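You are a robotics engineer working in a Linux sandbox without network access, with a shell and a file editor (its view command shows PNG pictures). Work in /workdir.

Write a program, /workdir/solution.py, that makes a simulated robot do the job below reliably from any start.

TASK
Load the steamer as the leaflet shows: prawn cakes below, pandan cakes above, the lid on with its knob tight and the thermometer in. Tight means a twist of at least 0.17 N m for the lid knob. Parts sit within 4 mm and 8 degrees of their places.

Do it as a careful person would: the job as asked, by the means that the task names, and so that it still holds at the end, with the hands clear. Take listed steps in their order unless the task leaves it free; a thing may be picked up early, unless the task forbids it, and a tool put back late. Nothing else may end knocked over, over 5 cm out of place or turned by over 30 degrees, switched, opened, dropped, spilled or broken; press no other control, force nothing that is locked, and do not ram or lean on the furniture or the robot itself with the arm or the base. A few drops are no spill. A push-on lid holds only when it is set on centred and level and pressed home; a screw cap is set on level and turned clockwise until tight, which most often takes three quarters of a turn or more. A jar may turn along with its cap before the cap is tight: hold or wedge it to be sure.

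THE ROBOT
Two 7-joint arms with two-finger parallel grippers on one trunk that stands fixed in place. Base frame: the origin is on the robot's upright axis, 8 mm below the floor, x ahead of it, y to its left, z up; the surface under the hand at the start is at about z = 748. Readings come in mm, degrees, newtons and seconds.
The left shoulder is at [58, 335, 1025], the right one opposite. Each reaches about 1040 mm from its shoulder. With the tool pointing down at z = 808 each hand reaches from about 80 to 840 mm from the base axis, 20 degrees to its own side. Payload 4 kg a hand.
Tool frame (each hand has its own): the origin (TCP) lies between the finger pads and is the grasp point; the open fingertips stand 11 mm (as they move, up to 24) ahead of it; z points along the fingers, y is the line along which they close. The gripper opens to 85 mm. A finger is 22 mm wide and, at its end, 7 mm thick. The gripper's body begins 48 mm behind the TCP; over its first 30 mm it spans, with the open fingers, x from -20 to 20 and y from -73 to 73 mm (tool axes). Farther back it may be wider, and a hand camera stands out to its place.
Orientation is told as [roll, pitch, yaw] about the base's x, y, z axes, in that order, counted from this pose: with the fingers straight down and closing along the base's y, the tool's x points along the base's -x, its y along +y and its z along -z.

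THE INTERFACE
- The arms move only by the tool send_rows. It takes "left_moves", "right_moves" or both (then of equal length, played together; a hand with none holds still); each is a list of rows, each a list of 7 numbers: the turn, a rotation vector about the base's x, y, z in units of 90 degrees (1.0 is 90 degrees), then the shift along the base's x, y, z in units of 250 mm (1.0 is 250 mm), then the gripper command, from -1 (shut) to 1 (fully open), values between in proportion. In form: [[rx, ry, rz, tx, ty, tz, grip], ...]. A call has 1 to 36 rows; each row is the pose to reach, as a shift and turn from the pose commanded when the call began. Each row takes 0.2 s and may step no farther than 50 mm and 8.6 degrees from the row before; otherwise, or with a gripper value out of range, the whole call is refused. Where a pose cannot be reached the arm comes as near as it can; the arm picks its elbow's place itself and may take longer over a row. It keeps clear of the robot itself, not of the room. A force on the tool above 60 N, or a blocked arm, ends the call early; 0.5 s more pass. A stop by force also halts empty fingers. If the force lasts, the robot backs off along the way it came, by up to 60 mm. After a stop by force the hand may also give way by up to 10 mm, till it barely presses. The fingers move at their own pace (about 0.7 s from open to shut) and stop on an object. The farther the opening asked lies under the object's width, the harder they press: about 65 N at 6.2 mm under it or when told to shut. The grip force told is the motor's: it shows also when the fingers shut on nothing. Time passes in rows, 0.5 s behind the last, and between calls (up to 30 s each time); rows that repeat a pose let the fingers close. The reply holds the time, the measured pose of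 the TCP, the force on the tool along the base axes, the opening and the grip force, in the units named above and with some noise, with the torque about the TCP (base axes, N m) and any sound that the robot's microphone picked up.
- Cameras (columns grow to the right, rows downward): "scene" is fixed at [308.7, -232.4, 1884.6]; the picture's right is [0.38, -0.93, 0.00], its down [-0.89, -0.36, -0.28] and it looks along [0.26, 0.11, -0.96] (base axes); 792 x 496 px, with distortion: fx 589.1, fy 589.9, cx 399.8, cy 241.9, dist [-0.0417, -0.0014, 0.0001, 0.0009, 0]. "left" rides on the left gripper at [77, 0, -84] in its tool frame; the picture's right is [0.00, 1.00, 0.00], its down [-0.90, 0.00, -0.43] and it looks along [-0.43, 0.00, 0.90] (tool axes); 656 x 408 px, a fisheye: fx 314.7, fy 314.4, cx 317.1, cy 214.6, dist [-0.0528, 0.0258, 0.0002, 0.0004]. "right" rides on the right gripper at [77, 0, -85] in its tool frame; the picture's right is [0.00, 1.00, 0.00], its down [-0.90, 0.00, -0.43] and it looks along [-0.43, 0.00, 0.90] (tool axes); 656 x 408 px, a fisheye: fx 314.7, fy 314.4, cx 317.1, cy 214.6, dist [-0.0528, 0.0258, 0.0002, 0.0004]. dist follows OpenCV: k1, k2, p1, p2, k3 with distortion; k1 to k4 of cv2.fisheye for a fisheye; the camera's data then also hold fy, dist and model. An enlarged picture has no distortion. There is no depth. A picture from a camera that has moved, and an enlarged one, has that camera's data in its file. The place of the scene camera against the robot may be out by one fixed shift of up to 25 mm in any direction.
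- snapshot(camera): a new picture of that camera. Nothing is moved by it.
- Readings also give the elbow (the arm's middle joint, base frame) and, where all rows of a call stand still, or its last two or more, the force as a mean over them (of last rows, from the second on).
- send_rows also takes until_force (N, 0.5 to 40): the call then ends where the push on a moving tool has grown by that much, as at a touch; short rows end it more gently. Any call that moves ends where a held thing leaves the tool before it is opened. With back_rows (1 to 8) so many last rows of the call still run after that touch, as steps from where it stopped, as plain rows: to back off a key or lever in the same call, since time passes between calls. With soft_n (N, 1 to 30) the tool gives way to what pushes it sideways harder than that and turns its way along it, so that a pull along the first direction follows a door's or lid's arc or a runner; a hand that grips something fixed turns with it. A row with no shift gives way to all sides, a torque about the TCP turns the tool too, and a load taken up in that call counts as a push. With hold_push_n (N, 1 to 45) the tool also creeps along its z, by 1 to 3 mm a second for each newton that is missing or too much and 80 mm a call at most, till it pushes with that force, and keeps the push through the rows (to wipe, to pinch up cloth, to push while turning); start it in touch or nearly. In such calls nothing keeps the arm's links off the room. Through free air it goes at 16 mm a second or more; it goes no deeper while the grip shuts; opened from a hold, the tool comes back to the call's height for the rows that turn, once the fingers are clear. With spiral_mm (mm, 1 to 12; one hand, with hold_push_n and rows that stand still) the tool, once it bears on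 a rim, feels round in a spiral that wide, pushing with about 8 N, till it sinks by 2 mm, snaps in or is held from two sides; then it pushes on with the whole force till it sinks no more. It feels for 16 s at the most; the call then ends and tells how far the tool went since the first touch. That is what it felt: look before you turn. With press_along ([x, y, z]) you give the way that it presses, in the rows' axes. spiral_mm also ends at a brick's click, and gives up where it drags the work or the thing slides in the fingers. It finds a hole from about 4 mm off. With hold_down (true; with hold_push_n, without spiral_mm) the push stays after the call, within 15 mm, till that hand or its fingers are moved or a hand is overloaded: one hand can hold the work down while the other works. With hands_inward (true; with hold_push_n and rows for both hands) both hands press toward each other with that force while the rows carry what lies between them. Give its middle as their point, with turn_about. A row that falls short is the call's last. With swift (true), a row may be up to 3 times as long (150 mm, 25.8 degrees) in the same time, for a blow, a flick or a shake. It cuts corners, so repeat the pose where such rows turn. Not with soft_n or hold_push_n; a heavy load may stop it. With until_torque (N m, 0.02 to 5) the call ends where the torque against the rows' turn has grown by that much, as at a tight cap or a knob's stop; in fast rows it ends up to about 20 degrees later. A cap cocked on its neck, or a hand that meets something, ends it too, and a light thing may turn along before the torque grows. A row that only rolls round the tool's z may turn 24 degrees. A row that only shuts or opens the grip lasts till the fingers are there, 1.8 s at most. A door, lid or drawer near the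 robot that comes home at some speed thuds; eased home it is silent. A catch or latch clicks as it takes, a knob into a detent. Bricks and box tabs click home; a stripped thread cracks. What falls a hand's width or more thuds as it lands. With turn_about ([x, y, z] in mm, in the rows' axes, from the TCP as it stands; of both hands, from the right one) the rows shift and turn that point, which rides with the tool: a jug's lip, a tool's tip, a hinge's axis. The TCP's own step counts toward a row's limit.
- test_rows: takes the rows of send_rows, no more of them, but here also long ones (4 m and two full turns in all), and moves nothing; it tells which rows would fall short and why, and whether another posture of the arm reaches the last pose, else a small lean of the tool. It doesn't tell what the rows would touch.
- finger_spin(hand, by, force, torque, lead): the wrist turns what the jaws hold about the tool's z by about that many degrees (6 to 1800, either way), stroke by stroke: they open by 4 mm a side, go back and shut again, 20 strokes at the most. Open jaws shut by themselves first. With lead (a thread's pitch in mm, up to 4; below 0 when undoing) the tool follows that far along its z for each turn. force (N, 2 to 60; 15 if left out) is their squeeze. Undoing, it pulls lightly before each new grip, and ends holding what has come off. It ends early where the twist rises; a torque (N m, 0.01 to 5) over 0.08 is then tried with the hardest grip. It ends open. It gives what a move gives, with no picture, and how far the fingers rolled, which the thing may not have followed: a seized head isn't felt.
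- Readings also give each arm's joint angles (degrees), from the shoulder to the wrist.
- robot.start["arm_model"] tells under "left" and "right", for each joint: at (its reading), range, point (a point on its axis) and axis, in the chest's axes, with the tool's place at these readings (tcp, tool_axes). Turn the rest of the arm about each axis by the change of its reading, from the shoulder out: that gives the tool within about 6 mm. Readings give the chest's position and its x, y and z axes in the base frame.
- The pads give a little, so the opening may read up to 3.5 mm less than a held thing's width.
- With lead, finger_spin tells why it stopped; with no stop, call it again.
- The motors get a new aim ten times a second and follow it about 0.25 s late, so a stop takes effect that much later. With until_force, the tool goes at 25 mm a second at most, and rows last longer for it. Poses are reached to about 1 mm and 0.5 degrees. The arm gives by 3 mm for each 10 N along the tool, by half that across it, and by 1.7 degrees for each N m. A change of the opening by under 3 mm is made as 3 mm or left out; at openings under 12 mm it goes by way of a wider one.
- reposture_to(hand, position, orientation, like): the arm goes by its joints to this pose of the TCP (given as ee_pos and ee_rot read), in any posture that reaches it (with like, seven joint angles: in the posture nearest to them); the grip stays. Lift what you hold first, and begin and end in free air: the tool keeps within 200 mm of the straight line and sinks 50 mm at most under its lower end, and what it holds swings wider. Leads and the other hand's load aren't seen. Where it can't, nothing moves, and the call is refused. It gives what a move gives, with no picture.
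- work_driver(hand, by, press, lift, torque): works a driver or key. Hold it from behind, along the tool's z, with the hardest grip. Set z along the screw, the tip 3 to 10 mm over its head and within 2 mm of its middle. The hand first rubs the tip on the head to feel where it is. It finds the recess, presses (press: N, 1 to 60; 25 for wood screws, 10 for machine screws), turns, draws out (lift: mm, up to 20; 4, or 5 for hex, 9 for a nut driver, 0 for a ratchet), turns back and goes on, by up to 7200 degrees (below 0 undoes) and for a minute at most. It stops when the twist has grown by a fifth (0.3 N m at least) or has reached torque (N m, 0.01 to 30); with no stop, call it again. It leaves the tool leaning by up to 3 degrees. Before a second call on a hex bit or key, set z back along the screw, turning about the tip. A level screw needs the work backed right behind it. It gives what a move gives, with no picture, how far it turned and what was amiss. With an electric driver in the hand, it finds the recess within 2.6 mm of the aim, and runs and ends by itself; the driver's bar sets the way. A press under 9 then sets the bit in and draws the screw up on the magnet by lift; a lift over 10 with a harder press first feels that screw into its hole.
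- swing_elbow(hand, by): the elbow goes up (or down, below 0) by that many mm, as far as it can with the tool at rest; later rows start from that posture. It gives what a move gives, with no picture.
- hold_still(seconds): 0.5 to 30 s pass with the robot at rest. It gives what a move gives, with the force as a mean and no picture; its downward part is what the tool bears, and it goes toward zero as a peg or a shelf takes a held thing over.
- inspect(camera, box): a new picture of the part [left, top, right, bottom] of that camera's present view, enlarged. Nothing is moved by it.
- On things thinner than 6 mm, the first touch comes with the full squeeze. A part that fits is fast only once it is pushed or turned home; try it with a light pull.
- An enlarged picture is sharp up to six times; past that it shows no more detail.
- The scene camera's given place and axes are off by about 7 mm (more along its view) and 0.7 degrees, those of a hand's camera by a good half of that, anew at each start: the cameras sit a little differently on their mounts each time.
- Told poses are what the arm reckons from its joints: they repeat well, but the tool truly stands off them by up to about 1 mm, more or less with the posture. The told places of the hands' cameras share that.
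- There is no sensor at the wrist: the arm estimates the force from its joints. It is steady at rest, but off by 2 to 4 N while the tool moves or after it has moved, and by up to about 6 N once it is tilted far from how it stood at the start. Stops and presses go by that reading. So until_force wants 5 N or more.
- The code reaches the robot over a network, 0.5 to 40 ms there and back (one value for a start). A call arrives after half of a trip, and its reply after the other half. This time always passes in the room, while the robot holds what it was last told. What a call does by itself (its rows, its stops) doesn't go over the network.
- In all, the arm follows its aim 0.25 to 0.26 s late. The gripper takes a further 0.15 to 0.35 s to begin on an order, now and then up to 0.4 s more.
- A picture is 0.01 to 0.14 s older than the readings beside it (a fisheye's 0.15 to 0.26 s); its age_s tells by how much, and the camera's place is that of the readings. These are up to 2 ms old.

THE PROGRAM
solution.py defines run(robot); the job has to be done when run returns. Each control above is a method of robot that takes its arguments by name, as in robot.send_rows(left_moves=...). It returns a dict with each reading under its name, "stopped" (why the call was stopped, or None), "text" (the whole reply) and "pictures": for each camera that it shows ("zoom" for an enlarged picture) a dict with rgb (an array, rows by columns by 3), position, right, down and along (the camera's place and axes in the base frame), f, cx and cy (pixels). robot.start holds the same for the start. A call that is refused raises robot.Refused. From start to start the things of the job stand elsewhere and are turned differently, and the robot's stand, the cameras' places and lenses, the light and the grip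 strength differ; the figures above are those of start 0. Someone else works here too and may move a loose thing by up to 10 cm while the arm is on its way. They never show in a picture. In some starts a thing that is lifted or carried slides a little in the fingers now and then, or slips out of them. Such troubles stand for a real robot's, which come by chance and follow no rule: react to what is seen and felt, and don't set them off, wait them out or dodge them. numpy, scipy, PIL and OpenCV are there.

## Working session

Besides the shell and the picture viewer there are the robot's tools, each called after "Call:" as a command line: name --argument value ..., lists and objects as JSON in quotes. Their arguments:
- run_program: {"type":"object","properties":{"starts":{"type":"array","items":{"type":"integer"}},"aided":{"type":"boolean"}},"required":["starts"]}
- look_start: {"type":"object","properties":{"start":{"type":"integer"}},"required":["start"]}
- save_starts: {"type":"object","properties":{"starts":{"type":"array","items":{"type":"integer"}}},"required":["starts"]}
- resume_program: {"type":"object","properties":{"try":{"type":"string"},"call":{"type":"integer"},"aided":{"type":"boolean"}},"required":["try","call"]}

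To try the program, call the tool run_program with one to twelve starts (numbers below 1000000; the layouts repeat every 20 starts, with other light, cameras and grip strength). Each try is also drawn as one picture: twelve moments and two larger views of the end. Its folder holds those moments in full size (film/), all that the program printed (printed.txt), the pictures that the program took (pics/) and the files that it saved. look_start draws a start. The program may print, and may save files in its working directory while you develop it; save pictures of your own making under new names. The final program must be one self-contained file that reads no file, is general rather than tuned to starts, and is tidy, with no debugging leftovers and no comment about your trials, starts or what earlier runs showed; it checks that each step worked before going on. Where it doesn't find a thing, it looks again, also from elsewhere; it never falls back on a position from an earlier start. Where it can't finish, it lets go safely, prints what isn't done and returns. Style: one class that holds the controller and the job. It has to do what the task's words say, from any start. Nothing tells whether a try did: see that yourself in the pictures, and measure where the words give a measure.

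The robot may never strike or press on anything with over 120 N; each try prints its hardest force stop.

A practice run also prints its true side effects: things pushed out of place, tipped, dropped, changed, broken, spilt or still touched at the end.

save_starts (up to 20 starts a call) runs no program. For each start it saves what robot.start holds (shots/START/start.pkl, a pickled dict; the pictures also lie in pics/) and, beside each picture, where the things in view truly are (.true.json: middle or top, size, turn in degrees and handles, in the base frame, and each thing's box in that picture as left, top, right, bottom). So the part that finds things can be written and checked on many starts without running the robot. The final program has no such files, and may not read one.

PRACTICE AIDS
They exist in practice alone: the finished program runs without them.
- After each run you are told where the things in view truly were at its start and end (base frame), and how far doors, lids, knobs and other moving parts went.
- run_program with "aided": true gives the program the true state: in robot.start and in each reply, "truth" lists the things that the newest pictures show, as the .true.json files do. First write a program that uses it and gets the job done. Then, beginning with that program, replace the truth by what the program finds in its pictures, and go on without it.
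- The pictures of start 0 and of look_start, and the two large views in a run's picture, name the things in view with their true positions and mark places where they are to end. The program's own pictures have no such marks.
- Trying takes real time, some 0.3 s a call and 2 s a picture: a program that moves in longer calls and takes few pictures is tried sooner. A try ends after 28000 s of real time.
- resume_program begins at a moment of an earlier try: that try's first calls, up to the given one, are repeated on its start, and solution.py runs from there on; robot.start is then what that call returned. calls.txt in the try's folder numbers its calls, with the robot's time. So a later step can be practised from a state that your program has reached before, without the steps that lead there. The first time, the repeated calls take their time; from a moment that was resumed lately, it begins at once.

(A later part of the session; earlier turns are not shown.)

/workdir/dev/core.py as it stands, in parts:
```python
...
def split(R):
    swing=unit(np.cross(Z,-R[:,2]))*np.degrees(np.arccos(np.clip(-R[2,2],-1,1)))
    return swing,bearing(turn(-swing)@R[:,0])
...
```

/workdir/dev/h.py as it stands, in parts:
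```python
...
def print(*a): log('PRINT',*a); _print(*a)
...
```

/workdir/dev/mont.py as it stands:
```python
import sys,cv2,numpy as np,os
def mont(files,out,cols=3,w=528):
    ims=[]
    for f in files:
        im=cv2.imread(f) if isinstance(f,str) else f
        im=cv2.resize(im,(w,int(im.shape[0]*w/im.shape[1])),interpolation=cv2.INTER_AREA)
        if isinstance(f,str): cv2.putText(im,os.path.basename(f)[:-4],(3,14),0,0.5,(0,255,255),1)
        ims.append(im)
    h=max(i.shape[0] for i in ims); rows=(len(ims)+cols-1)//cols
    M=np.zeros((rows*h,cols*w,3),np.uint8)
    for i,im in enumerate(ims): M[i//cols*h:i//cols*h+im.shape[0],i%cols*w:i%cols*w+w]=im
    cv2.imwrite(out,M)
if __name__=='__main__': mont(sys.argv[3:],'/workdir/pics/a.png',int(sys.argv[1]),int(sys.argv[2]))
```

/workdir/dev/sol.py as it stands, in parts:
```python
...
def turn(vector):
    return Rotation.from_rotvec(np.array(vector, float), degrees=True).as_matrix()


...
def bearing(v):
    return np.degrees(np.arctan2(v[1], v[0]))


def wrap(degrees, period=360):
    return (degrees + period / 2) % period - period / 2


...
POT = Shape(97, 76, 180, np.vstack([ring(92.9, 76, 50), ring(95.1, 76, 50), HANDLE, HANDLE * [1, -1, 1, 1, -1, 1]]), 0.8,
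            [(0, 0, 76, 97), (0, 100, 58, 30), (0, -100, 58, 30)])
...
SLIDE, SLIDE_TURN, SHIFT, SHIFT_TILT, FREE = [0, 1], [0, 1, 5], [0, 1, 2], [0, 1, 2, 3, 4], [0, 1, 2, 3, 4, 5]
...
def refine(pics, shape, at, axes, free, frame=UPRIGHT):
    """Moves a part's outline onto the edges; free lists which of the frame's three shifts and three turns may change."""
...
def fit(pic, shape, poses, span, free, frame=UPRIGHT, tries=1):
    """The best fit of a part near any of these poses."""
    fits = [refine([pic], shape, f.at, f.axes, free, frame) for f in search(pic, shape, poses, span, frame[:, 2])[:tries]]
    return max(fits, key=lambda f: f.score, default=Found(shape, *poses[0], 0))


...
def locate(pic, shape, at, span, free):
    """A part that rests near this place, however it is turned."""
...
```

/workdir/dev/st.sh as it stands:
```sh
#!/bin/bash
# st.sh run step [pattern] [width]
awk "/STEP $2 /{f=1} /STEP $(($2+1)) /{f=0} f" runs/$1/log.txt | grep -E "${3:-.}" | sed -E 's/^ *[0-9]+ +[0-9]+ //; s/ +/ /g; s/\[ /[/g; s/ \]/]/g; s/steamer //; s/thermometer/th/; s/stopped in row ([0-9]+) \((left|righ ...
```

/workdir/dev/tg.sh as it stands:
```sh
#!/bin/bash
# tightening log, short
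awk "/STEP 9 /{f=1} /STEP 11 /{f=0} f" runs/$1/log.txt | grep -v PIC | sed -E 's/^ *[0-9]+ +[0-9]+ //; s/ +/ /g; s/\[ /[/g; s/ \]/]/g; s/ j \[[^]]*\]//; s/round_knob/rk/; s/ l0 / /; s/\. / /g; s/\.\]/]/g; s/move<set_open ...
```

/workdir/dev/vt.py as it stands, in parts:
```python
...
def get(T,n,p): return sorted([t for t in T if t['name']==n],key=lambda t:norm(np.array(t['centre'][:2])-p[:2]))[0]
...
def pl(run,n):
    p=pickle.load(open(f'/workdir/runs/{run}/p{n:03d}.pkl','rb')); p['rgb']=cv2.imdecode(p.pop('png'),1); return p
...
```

```bash
cd /workdir && dev/tg.sh 035_start304 150 | grep -E "S1[345]" | sed -E 's/l rk<stroke//' | sed -n '1,32p'; dev/tg.sh 035_start304 | head -14 | grep -E " r " 
```

```text
#342 l rk<tighten [561.6 -28.4 952.7] h-136 e [-0.7 -0.1 -0.5] 0.3 F [1.9 0.7 0.9] M0.03 o 34.0 18.9 GIVE [0.1 -0.7] 0.3 S1400
#345 l rk<tighten [561.3 -27.7 952.4] h64 e [-1 0.6 -0.8] 0.5 F [1 -0.4 2.3] M0.00 o 44.6 0.0 GIVE [0.1 -0.7] 0.2 S1400
#347  [561.3 -28.2 955.1] h64 e [-1 0.1 -1.1] 0.6 F [1.4 -0.1 -1.1] M-0.02 o 34.6 18.7 GIVE [0.1 -0.7] 0.1 S1400
#348  [561.9 -28.7 955.2] h60 e [-1 -0.3 -1] 0.5 F [3.4 0 -0.2] M-0.10 o 34.6 18.6 GIVE [-0.1 -0.7] -0.7 S1400
#349  [562.3 -28.4 955.3] h57 e [-0.9 -0.3 -0.8] 0.5 F [2.3 0.2 0.8] M0.06 o 34.6 19.0 GIVE [0.1 -1] -0.5 S1404
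#350  [562.2 -28.3 955.3] h53 e [-0.9 -0.2 -0.8] 0.4 F [2.7 -0.6 0.9] M0.02 o 34.6 18.6 GIVE [0 -0.6] -0.6 S1408
#351  [562.8 -28.5 955.5] h49 e [-0.4 -0.4 -0.6] 0.4 F [1 -0.4 1.1] M-0.06 o 34.6 18.4 GIVE [-0.1 -0.6] -0.6 S1412
#352  [562.4 -28.3 955.8] h45 e [-0.4 -0.4 -0.3] 0.4 F [2.6 0.8 -0.1] M0.08 o 34.6 18.8 GIVE [-0.2 -0.8] -1.1 S1415
#353  [562.4 -28 955.4] h41 e [-0.3 -0.1 -0.7] 0.6 F [4.5 -0.5 -0.3] M0.20 o 34.6 18.6 GIVE [-0.5 -0.6] -2.1 S1419
#354  [562.3 -28 955.6] h38 e [-0.3 0.2 -0.5] 0.5 F [3.6 -0.2 2.2] M0.12 o 34.6 19.0 GIVE [-0.3 -0.5] -1.5 S1423
#355  [563.1 -27.6 955.5] h34 e [0.5 0.8 -0.6] 0.4 F [4.9 0.8 0] M0.09 o 34.6 18.7 GIVE [-0.9 -0.1] -2.8 S1426
#356  [562.3 -28 955.8] h31 e [0.3 0.9 -0.3] 0.8 F [4.9 -1.2 1.7] M0.23 o 34.6 18.0 GIVE [-1.4 -0.2] -3.7 S1430
#357  [562.8 -28.1 955.8] h29 e [0.9 1 -0.3] 0.5 F [5.3 0.9 0.9] M0.24 o 34.6 18.8 GIVE [-1.4 -0.3] -4.1 S1433
#358  [562.3 -27.8 956] h26 e [0.7 1.4 -0.1] 0.6 F [6.8 -0.9 0.2] M0.12 o 34.6 19.0 GIVE [-1.6 0] -4.2 S1435
#359  [562.6 -28.1 956.3] h24 e [1.1 1.5 0.2] 0.5 F [3.4 0.4 1.1] M0.08 o 34.6 19.7 GIVE [-1.7 -0.1] -4.3 S1438
#360  [562.3 -28.4 956.1] h22 e [1 1.3 0.1] 0.9 F [7 1.7 3.9] M0.23 o 34.6 19.3 GIVE [-1.7 -0.2] -4.6 S1440
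#361  [562.2 -28.5 956] h20 e [0.9 1.2 -0] 0.4 F [6 1.5 0.6] M0.14 o 34.6 19.2 GIVE [-1.5 -0.4] -4.2 S1443
#362  [561.9 -28.6 956] h17 e [0.6 1 -0] 0.6 F [7.1 -0.8 1.5] M0.13 o 34.6 19.2 GIVE [-1.5 -0.2] -4.1 S1445
#363  [561.9 -28.7 955.8] h15 e [0.4 0.7 -0.2] 0.8 F [4.5 -1.1 2] M0.12 o 34.6 19.8 GIVE [-1.1 -0.2] -3.3 S1447
#364  [562.3 -28.8 956.1] h12 e [0.5 0.3 0.1] 0.5 F [4.6 0.5 2.2] M0.17 o 34.6 19.7 GIVE [-0.9 -0.2] -3.0 S1450
#365  [561.6 -28.8 956.1] h9 e [-0.2 -0.1 0.1] 0.5 F [3.8 -1 2.4] M0.23 o 34.6 19.5 GIVE [-0.7 -0.4] -2.8 S1452
#366  [562 -28.6 956.1] h6 e [-0.2 -0.2 0.1] 0.6 F [4.8 -1.2 1.6] M0.11 o 34.6 19.1 GIVE [-0.3 -0.4] -2.1 S1455
#367  [561.9 -28.2 956.1] h2 e [-0.5 -0 0.1] 0.5 F [5.1 -0.2 -0.4] M0.10 o 34.3 17.9 GIVE [-0.3 -0.3] -1.8 S1459
#368  [562.2 -27.8 956.4] h-2 e [-0.4 0.5 0.4] 0.2 F [0.7 2.3 2.5] M0.10 o 34.0 17.4 GIVE [-0.2 -0.4] -1.1 S1462
#369  [562 -27.8 956.3] h-5 e [-0.7 0.8 0.3] 0.5 F [2.8 -0.9 2.4] M0.31 o 34.0 19.1 GIVE [-0.5 -0.9] -2.3 S1466
#370  [562.9 -27.9 956.3] h-9 e [0 1.1 0.3] 0.5 F [2.7 -0.2 1.9] M0.20 o 34.0 18.7 GIVE [-0.5 -1] -2.8 S1469
#371  [562.5 -27.9 956] h-12 e [0.1 1.4 -0] 0.8 F [4 3.1 0.8] M0.18 o 34.0 19.1 GIVE [-0.9 -1.2] -3.3 S1473
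#372  [562.5 -27.6 955.9] h-15 e [0.3 2 -0.1] 0.6 F [4.1 3 2.9] M0.42 o 34.3 19.0 GIVE [-1.4 -1.2] -3.9 S1476
#373  [562.9 -27.5 956] h-17 e [0.8 2.6 -0] 0.7 F [5.1 3.1 2.4] M0.40 o 34.3 19.2 GIVE [-1.5 -1.1] -4.3 S1479
#374  [563.5 -27.9 955.8] h-19 e [1.9 2.7 -0.2] 0.9 F [5.7 3.3 2.2] M0.41 o 34.3 19.5 GIVE [-1.9 -1.1] -5.2 S1481
#375  [562.6 -27.6 955.8] h-21 e [1.9 3.3 -0.2] 1.2 F [7.6 4.8 2.9] M0.42 o 34.6 20.3 GIVE [-1.9 -1.1] -5.5 S1484
#376  [562.7 -27.7 955.8] h-23 e [2.2 3.7 -0.2] 1.4 F [5.4 4 3.5] M0.28 o 34.6 19.7 GIVE [-1.9 -1.4] -5.5 S1486
#277 r travel<look_down [531.5 -29.8 1059.8] h1 l25 e [0.3 -0.1 0.9] 0.3 F [1.2 -0.2 -0.2] M-0.12 o 85.1 0.0 
#279 r travel<park [520 -439.4 977.9] h0 e [0 -0.1 0.3] 0.5 F [-0.1 1.2 -0.8] M0.05 o 85.1 0.0 
#286 r travel<tighten [574.1 -96.3 953] h-80 l55 e [-0.1 -0.7 0.1] 0.6 F [1 0.2 0.3] M-0.05 o 24.1 0.0 
#287 r move<tighten [574.5 -96.2 931.1] h-80 l55 e [0.3 -0.6 0.2] 0.5 F [0.5 0.4 -0.8] M-0.03 o 24.1 0.0 
#289 r so [574.5 -96.2 931.4] h-80 l55 e [0.3 -0.6 0.5] 0.5 F [0.6 0.4 -0.7] M-0.02 o 18.2 0.0 
```

```bash
cd /workdir/dev && cat > u8.py <<'E'
from vt import *
import sol
for d in sorted(glob.glob('/workdir/runs/035_*')+glob.glob('/workdir/runs/026_*')):
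    r=d.split('/')[-1]; L=open(d+'/log.txt').readlines()
    ns=[int(L[i-1].split('PIC')[1].split()[0]) for i,l in enumerate(L) if 'locate look_closely steamer pot' in l]
    if not ns: continue
    p=pl(r,ns[-1]); t=get(p['truth'],'steamer pot',np.zeros(3)); at=np.array([*t['centre'][:2],p['table']])+[3,2,0]
    out=[]
    f=locate(p,POT,at,25,SLIDE_TURN); out.append((wrap(bearing(f.axes[:,0])-t['yaw'],180),f.score))
    g=max((refine([p],POT,f.at,turn(Z*a)@f.axes,SLIDE_TURN) for a in range(-4,5,2)),key=lambda f:f.score); out.append((wrap(bearing(g.axes[:,0])-t['yaw'],180),g.score))
    g=fit(p,POT,[(at,turn(Z*a)) for a in range(0,180,1)],25,SLIDE_TURN,tries=6); out.append((wrap(bearing(g.axes[:,0])-t['yaw'],180),g.score))
    print(r,np.array(out).ravel())
E
python3 u8.py; cd ..; dev/st.sh 035_start307 11 "seat|regard|in_fingers|PRINT|locate look" 150 | head -24;  dev/st.sh 035_start311 11 "lid|PRINT" 150 | head
```

```text
026_start10 [-0.3   0.92 -0.3   0.92 -0.3   0.92]
026_start15 [ 1.6   0.79 -0.35  0.95 -0.35  0.95]
026_start16 [-0.01  0.91 -0.01  0.91 -0.01  0.91]
026_start18 [0.58 0.91 0.58 0.91 0.58 0.91]
026_start19 [-0.34  0.89 -0.34  0.89 -0.34  0.89]
026_start2 [ 0.78  0.81  0.78  0.81 -0.21  0.91]
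026_start6 [-0.26  0.95 -0.26  0.95 -0.26  0.95]
026_start8 [-0.05  0.94 -0.05  0.94 -0.05  0.94]
035_start300 [ 0.29  0.92 -0.04  0.94 -0.04  0.94]
035_start301 [-0.51  0.94 -0.51  0.94 -0.51  0.94]
035_start303 [-0.6   0.91 -0.6   0.91 -0.6   0.91]
035_start304 [ 1.31  0.75 -0.24  0.94 -0.24  0.94]
035_start305 [-1.91  0.75  1.17  0.75 -0.37  0.94]
035_start307 [ 1.02  0.77  1.02  0.77 -0.53  0.94]
035_start308 [-0.45  0.92 -0.45  0.92 -0.45  0.92]
035_start309 [ 1.58  0.76 -0.3   0.93 -0.3   0.93]
035_start310 [-0.02  0.91 -0.02  0.91 -0.02  0.91]
035_start311 [2.46 0.78 0.55 0.91 0.55 0.91]
035_start312 [0.43 0.94 0.43 0.94 0.43 0.94]
035_start317 [-0.33  0.91 -0.33  0.91 -0.33  0.91]
#388 locate look_closely th [647.6 -399.5 762.9] yaw -69.1 tilt 62.0 score 0.67 ERR [-0.1 0.9 0.8] yaw 0.0 ttilt 62
#401 PIC 108 right regard
#401 fit in_fingers th [544.5 -57.7 974.3] yaw -60.2 tilt 2.7 score 0.80 ERR [-1.9 1.9 0.3] yaw 0.0 ttilt 2
#401 fit in_fingers th [544.5 -57.5 975.9] yaw -60.1 tilt 0.4 score 0.83 ERR [-1.6 1.5 1.9] yaw 0.0 ttilt 2
#402 r move<seat [540 -47.5 968.7] h-60 l66 e [0.1 -0.4 -0.1] 0.3 F [2.3 -2.8 0.2] M-0.03 o 33.6 24.4 j [80 67 57 63 14 83 -104] 
#403 r move<seat [539.7 -47.4 956.9] h-60 l66 e [-0.2 -0.3 24.1] 0.2 F [2.4 -2.1 1.5] M-0.02 o 33.6 24.7 j [80 68 56 64 13 82 -104] TOUCH
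#404 r move<seat [540 -47.4 960.8] h-60 l66 e [0.3 0 -0.1] 0.0 F [2.8 -2.8 0.2] M-0.22 o 33.6 24.7 j [80 67 56 64 14 82 -104] 
#405 r move<seat [542.1 -47.1 968.6] h-60 l66 e [0.7 0 -0.2] 0.2 F [2.1 -3.2 -1.7] M-0.26 o 33.6 24.3 j [79 67 57 63 14 83 -104] 
#406 r move<seat [541.7 -47 956.8] h-60 l66 e [0.3 0.1 24] 0.2 F [3 -2.4 0.7] M-0.08 o 33.6 24.6 j [79 68 56 63 14 82 -104] TOUCH
#407 r move<seat [541.5 -46.9 961] h-60 l66 e [-0.2 0.1 0.2] 0.0 F [2.4 -2.2 -0.5] M-0.23 o 33.6 24.6 j [79 67 56 63 14 82 -104] 
#408 r move<seat [540.4 -46.1 968.9] h-60 l66 e [-0.3 -0.3 0.1] 0.4 F [2.6 -2.3 -1.4] M-0.36 o 33.6 24.1 j [79 66 57 63 14 83 -104] 
#409 r move<seat [540.6 -46.2 956.3] h-60 l65 e [-0.1 -0.4 23.5] 0.4 F [4.1 -1.8 1.6] M-0.22 o 33.6 24.0 j [79 67 56 64 13 82 -105] TOUCH
#410 r move<seat [540.7 -46 960.5] h-60 l65 e [0.1 0.2 0.2] 0.0 F [3.6 -2.7 -1.1] M-0.34 o 33.6 24.0 j [79 67 56 63 13 82 -104] 
#411 r move<seat [538.9 -45.7 968.5] h-60 l66 e [-0.3 0.1 -0.3] 0.2 F [2.1 -2.2 -1.3] M-0.24 o 33.6 24.7 j [80 67 56 63 14 83 -104] 
#412 r move<seat [540 -45.4 956.9] h-60 l66 e [0.8 0.4 24.1] 0.2 F [4.1 -3 0.7] M-0.20 o 33.6 24.8 j [79 68 56 63 14 82 -104] TOUCH
#413 r move<seat [539.9 -45.6 961.2] h-60 l66 e [-0.1 -0.2 0.3] 0.0 F [2.6 -2.3 -1.3] M-0.28 o 33.6 25.1 j [79 67 56 63 14 83 -104] 
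#414 r move<seat [537.8 -47.5 968.6] h-60 l66 e [-0.6 -0.4 -0.2] 0.2 F [1.6 -2.7 -1.1] M-0.28 o 33.6 24.4 j [80 66 56 64 14 83 -104] 
#415 r move<seat [538 -47.3 956.6] h-60 l66 e [-0.4 -0.2 23.8] 0.2 F [2.5 -2.1 -0.1] M-0.09 o 33.6 24.7 j [80 68 56 64 14 82 -105] TOUCH
#416 r move<seat [538 -47.2 960.9] h-60 l66 e [0 0.1 0.3] 0.0 F [2.8 -2.9 -0.6] M-0.35 o 33.6 24.1 j [80 67 56 64 14 82 -105] 
#417 r move<seat [539.1 -48.1 969.3] h-60 l66 e [-0.1 0.3 0.5] 0.4 F [2.1 -3.9 -0.5] M-0.19 o 33.6 24.2 j [80 66 56 64 14 83 -104] 
#418 r move<seat [539 -47.9 956.7] h-60 l65 e [-0.2 0.5 23.9] 0.4 F [1.5 -2.4 0.8] M-0.07 o 33.6 24.7 j [80 67 56 64 14 82 -105] TOUCH
#419 r move<seat [539 -48.1 960.6] h-60 l65 e [0 -0.2 -0.1] 0.0 F [3.2 -2.6 0.2] M-0.41 o 33.6 24.1 j [80 67 56 64 14 82 -104] 
#420 r move<seat [540.6 -48.4 968.4] h-60 l66 e [-0.1 0 -0.4] 0.2 F [2.8 -2.4 -1.4] M-0.42 o 33.6 24.6 j [79 67 56 64 14 83 -104] 
#421 r move<seat [540.5 -48.4 956.8] h-60 l66 e [-0.2 0 24] 0.2 F [1.7 -2.8 2] M-0.13 o 33.6 24.6 j [79 68 56 64 14 82 -105] TOUCH
#431 locate look_closely lid [499.6 4.7 885.4] yaw -60.2 tilt 0.6 score 0.00 ERR [0.3 -0.3 -0.6] yaw 30.8 ttilt 0
#431 PRINT Setback: the lid is not to be seen on the steamer
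#431 TRACE ['persist', 'insert_gauge', 'examine'] the lid is not to be seen on the steamer
#433 TRACE ['persist', 'insert_gauge', 'examine'] the lid is not to be seen on the steamer
```

```bash
cd /workdir; for d in runs/035_* runs/026_* runs/025_*; do r=${d#runs/}; echo -n "$r "; dev/st.sh $r 11 "move<seat" 200 | tail -1 | sed -E 's/ j \[[^]]*\]//; s/r move<seat \[[^]]*\]//' | tr '\n' ' '; dev/st.sh $r 11 "move<seat" | wc -l; done; grep -n "#43[01] " runs/035_start311/log.txt | cut -c1-150
```

```text
035_start300 #414  h108 l85 e [0.4 -0.1 2] 0.2 F [-0.4 4.4 0.4] M0.34 o 33.6 35.5  2
035_start301 #423  h96 l65 e [0.7 0.1 1.3] 0.3 F [1 4.1 -3.2] M0.21 o 32.7 35.4  2
035_start303 #505  h121 l74 e [-0.6 -0.2 2.7] 0.2 F [-1.1 -0.3 2.4] M0.18 o 33.2 47.2  2
035_start304 #498  h108 l84 e [-0.3 -0.6 -0] 0.2 F [2.3 -0.1 -0.5] M0.07 o 32.7 18.7  2
035_start305 #411  h120 l65 e [0.4 0.6 2.5] 0.2 F [-2.5 1.2 4] M-0.19 o 32.8 20.8  2
035_start307 #501  h108 l75 e [0.5 -0.1 2.1] 0.5 F [-1.1 0.9 1.8] M-0.17 o 32.8 27.1  46
035_start308 #492  h84 l65 e [0.6 0.7 1.4] 0.2 F [1.6 -2.5 1.6] M0.27 o 32.9 23.9  2
035_start309 #438  h108 l75 e [0.1 -0.2 2.8] 0.4 F [-1.3 -1.4 9.5] M-0.27 o 32.7 20.6  2
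035_start310 #422  h120 l82 e [-0.1 0.6 0.4] 0.1 F [2 1.6 0.1] M0.46 o 32.7 20.5  2
035_start311 #423  h120 l75 e [0 -0 2.3] 0.4 F [-1.8 -1 0.6] M-0.19 o 33.2 32.3 TOUCH 2
035_start312 #448  h108 l75 e [0.5 -0.1 2] 0.3 F [-2.7 -0.9 6.9] M-0.13 o 33.2 44.6  2
035_start317 #433  h108 l75 e [0.3 0.4 1.2] 0.3 F [-1.4 -2.4 5.6] M-0.17 o 32.8 25.8  2
026_start10 0
026_start15 #405  h109 l65 e [-0.4 -0.3 -0.3] 0.2 F [-1.6 -0.3 -1.7] M-0.23 o 32.8 40.1  2
026_start16 #452  h108 l75 e [-0.7 0.2 1.7] 0.4 F [0.1 0.7 5.4] M-0.05 o 33.6 55.2  24
026_start18 #484  h71 l66 e [0.1 0.4 -0.1] 0.3 F [-2.3 0 -1.2] M-0.18 o 32.8 37.6  2
026_start19 #649  h96 l65 e [0.2 0.5 2] 0.4 F [1.3 0.8 4.4] M0.15 o 32.7 54.9  112
026_start2 #436  h108 l75 e [0.2 0.3 2.4] 0.2 F [-4.1 -3.2 4.3] M-0.27 o 32.7 57.7  2
026_start6 #474  h108 l64 e [0.1 -0.2 0.8] 0.4 F [-1.4 2.3 3] M-0.13 o 32.8 45.1  2
026_start8 0
025_start0 0
025_start1 0
025_start11 0
025_start14 0
025_start3 0
025_start4 0
025_start7 0
025_start9 0
613: 852   730 #430 r travel<look_down [ 504.7  -26.2 1063.1] h98 l25 e [ 0.9  0.4 -0.1] 0.3 F [-1.7 -1.2  0. ] M-0.08 o 84.9 0.1 j [  8  28 -21  74 -
614: 853   730 #431 PIC 112 right look_closely
615: 853   730 #431     locate look_closely steamer lid [499.6   4.7 885.4] yaw -60.2 tilt 0.6 score 0.00 ERR [ 0.3 -0.3 -0.6] yaw 30.8 ttilt 0
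616: 853   730 #431 PRINT Setback: the lid is not to be seen on the steamer
617: 853   730 #431 TRACE ['persist', 'insert_gauge', 'examine'] the lid is not to be seen on the steamer
```

```bash
cd /workdir; for r in 035_start307 026_start16 026_start19 035_start311 035_start305 035_start301 026_start18; do echo "== $r"; dev/st.sh $r 11 "in_fingers|TOUCH|stopped|gauge_in th|close_on|PRINT" 200 | sed -E 's/ j \[[^]]*\]//; s/r move<seat \[[^]]*\]//; s/ M[-0-9.]+ o.*//' | awk '!/ F \[/{c=0} /F \[/{c++} c<3'; done
```

```text
== 035_start307
#401 fit in_fingers th [544.5 -57.7 974.3] yaw -60.2 tilt 2.7 score 0.80 ERR [-1.9 1.9 0.3] yaw 0.0 ttilt 2
#401 fit in_fingers th [544.5 -57.5 975.9] yaw -60.1 tilt 0.4 score 0.83 ERR [-1.6 1.5 1.9] yaw 0.0 ttilt 2
#403  h-60 l66 e [-0.2 -0.3 24.1] 0.2 F [2.4 -2.1 1.5]
#406  h-60 l66 e [0.3 0.1 24] 0.2 F [3 -2.4 0.7]
#423 PRINT Setback: the th does not go into its place
#430 r move<set_down [650.1 -396.2 776.8] h-83 l7 e [1 1.1 3.3] 0.1 F [-1.1 -0.4 -1.1]
#449 fit in_fingers th [547.1 -57.9 976.4] yaw -60.2 tilt 0.3 score 0.81 ERR [-0.8 1 2.4] yaw 0.0 ttilt 1
#449 fit in_fingers th [547.8 -58.9 972.7] yaw -60.2 tilt 1.2 score 0.77 ERR [-0.4 0.3 -1.3] yaw 0.0 ttilt 1
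#451  h-60 l65 e [0 -0.2 24] 0.2 F [2.1 -3.1 2]
#454  h-60 l65 e [-0.1 0.2 23.9] 0.2 F [2.9 -3.4 1.1]
#471 PRINT Setback: the th does not go into its place
#478 r move<set_down [648.3 -396.3 776.7] h-84 l3 e [0.6 -0.5 3.1] 0.4 F [-0.7 -2.1 -0.4]
#499 fit in_fingers th [547 -59.7 975.4] yaw 108.1 tilt 0.4 score 0.83 ERR [-0.1 -0.7 1.4] yaw 0.0 ttilt 0
#499 fit in_fingers th [547 -59.6 975.2] yaw 108.1 tilt 0.4 score 0.83 ERR [-0.1 -0.6 1.2] yaw 0.0 ttilt 0
#505 fit gauge_in th [547.1 -58.1 927.3] yaw 0.0 tilt 0.0 score 0.76 ERR [-0.9 0.9 -1.7] yaw 0.0 ttilt 0
== 026_start16
#404 fit in_fingers th [607.1 -9.1 958.9] yaw -47.9 tilt 1.3 score 0.84 ERR [0.9 -0.8 -2.1] yaw 0.0 ttilt 1
#404 fit in_fingers th [610.6 -13.5 949.9] yaw -47.9 tilt 4.6 score 0.87 ERR [5.5 -6.4 -11] yaw 0.0 ttilt 1
#406  h-48 l65 e [0.5 0 19.3] 0.4 F [-0.1 1.3 1]
#409  h-48 l66 e [-0.8 -0.3 19.6] 0.4 F [-0.8 -0.1 1.6]
#426 PRINT Setback: the th does not go into its place
#450 fit in_fingers th [606.5 -9.8 961.4] yaw 107.9 tilt 0.4 score 0.86 ERR [-0.6 0.3 0.4] yaw 0.0 ttilt 1
#450 fit in_fingers th [606.5 -9.8 961.4] yaw 107.9 tilt 0.4 score 0.86 ERR [-0.6 0.3 0.4] yaw 0.0 ttilt 1
#456 fit gauge_in th [607 -10.2 916.6] yaw 0.0 tilt 0.0 score 0.81 ERR [0 -0.2 -0.4] yaw 0.0 ttilt 0
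#459 PRINT The is loaded.
== 026_start19
#407 fit in_fingers th [526.9 -167.2 962.5] yaw -60.2 tilt 1.1 score 0.86 ERR [-0.2 -1 -2.5] yaw 0.0 ttilt 1
#407 fit in_fingers th [529.5 -171.8 954.2] yaw -60.2 tilt 3.5 score 0.86 ERR [3 -6.7 -10.8] yaw 0.0 ttilt 1
#409  h-60 l67 e [-0.7 -0.4 22.8] 0.2 F [-0.9 -0.2 -0.1]
#412  h-60 l67 e [0.1 -0 23] 0.2 F [-0.9 -1 1.8]
#429 PRINT Setback: the th does not go into its place
#455 fit in_fingers th [529.1 -164.1 962.3] yaw -59.6 tilt 3.7 score 0.84 ERR [-0.4 -0.3 -0.6] yaw 0.0 ttilt 3
#455 fit in_fingers th [530.8 -167.1 956] yaw -59.6 tilt 4.2 score 0.84 ERR [1.2 -3.2 -7] yaw 0.0 ttilt 3
#457  h-59 l69 e [-0.2 -0.4 24.1] 0.8 F [-1.2 -0.9 0.5]
#460  h-59 l69 e [-0.1 0.7 24.2] 0.3 F [-1.1 0.5 0.6]
#477 PRINT Setback: the th does not go into its place
#504 fit in_fingers th [527.8 -164.7 963.5] yaw -60.0 tilt 1.4 score 0.85 ERR [-0.4 -0.4 -2.5] yaw 0.0 ttilt 1
#504 fit in_fingers th [529.2 -167.5 958.8] yaw -60.0 tilt 0.8 score 0.82 ERR [1 -3.4 -7.2] yaw 0.0 ttilt 1
#506  h-60 l66 e [-0.4 -0.2 22.6] 0.2 F [-1.3 0.1 -0.2]
#509  h-60 l66 e [-0.1 0.1 22.8] 0.2 F [-2.5 -0.4 -0.3]
#526 PRINT Setback: the th does not go into its place
#550 fit in_fingers th [528.9 -162.9 963] yaw -59.7 tilt 1.3 score 0.86 ERR [-0.2 -0.6 -2] yaw 0.0 ttilt 1
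#550 fit in_fingers th [532 -168.4 953.3] yaw -59.7 tilt 7.3 score 0.89 ERR [4 -8.1 -11.6] yaw 0.0 ttilt 1
#552  h-60 l66 e [0.4 -0.3 22] 0.2 F [-0.7 0.3 -0.2]
#555  h-60 l66 e [-0.1 0.4 22.2] 0.5 F [-1.3 -0.3 -0.1]
#572 PRINT Setback: the th does not go into its place
#599 fit in_fingers th [529.5 -162.3 963.8] yaw -60.1 tilt 2.1 score 0.83 ERR [0.2 -0.9 -1.2] yaw 0.0 ttilt 2
#599 fit in_fingers th [532.5 -168 952.4] yaw -60.0 tilt 3.6 score 0.87 ERR [3.9 -7.8 -12.5] yaw 0.0 ttilt 2
#601  h-60 l67 e [0.5 -0.3 23.7] 0.3 F [-1.7 0.1 0.7]
#604  h-60 l67 e [0 1.2 33.6] 0.2 F [-1.1 0.9 -1]
#621 PRINT Setback: the th does not go into its place
#647 fit in_fingers th [527.4 -161.9 965] yaw 96.0 tilt 0.5 score 0.80 ERR [0.4 0.9 -0] yaw 0.0 ttilt 1
#647 fit in_fingers th [527.5 -161.8 964.5] yaw 96.0 tilt 0.5 score 0.80 ERR [0.5 1.1 -0.5] yaw 0.0 ttilt 1
#653 fit gauge_in th [527.5 -161.5 921.4] yaw 0.0 tilt 0.0 score 0.80 ERR [-0.5 1.5 -0.6] yaw 0.0 ttilt 0
#654 PRINT The is loaded.
== 035_start311
#421 fit in_fingers th [498 -51.5 971.2] yaw 119.9 tilt 0.4 score 0.75 ERR [0.1 -0.6 0.2] yaw 0.0 ttilt 1
#421 fit in_fingers th [498 -51.5 971.2] yaw 119.9 tilt 0.4 score 0.75 ERR [0.1 -0.6 0.2] yaw 0.0 ttilt 1
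#423  h120 l75 e [0 -0 2.3] 0.4 F [-1.8 -1 0.6]
#429 fit gauge_in th [498.5 -54.7 933.7] yaw 0.0 tilt 0.0 score 0.72 ERR [-0.5 -3.7 6.7] yaw 0.0 ttilt 0
#431 PRINT Setback: the lid is not to be seen on the steamer
#437 fit gauge_in th [498.7 -51.3 927.9] yaw 0.0 tilt 0.0 score 0.85 ERR [-0.3 -0.3 0.9] yaw 0.0 ttilt 0
== 035_start305
#409 fit in_fingers th [572 -8.6 964.1] yaw 120.1 tilt 0.9 score 0.71 ERR [0.1 0.2 -1.8] yaw 0.0 ttilt 1
#409 fit in_fingers th [572.4 -9.3 967] yaw 120.1 tilt 0.4 score 0.79 ERR [0.4 -0.2 1] yaw 0.0 ttilt 1
#417 fit gauge_in th [570.8 -8.9 923.7] yaw 0.0 tilt 0.0 score 0.81 ERR [-1.2 -0.9 1.7] yaw 0.0 ttilt 0
== 035_start301
#421 fit in_fingers th [549 -149 965.6] yaw 96.0 tilt 0.4 score 0.77 ERR [-1 -0.9 0.6] yaw 0.0 ttilt 0
#421 fit in_fingers th [549 -148.8 965] yaw 96.0 tilt 0.2 score 0.77 ERR [-1 -0.8 0] yaw 0.0 ttilt 0
#429 fit gauge_in th [550.1 -149.1 921.7] yaw 0.0 tilt 0.0 score 0.79 ERR [-0.9 -0.1 1.7] yaw 0.0 ttilt 0
== 026_start18
#482 fit in_fingers th [452.2 -169.6 974.6] yaw 71.6 tilt 0.1 score 0.79 ERR [1.2 0.4 0.6] yaw 0.0 ttilt 1
#482 fit in_fingers th [452.5 -169 972.4] yaw 71.6 tilt 0.9 score 0.83 ERR [1.4 0.7 -1.6] yaw 0.0 ttilt 1
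#490 fit gauge_in th [451.9 -169.5 927.7] yaw 0.0 tilt 0.0 score 0.79 ERR [0.9 0.5 -2.3] yaw 0.0 ttilt 0
#491 PRINT The is loaded.
```

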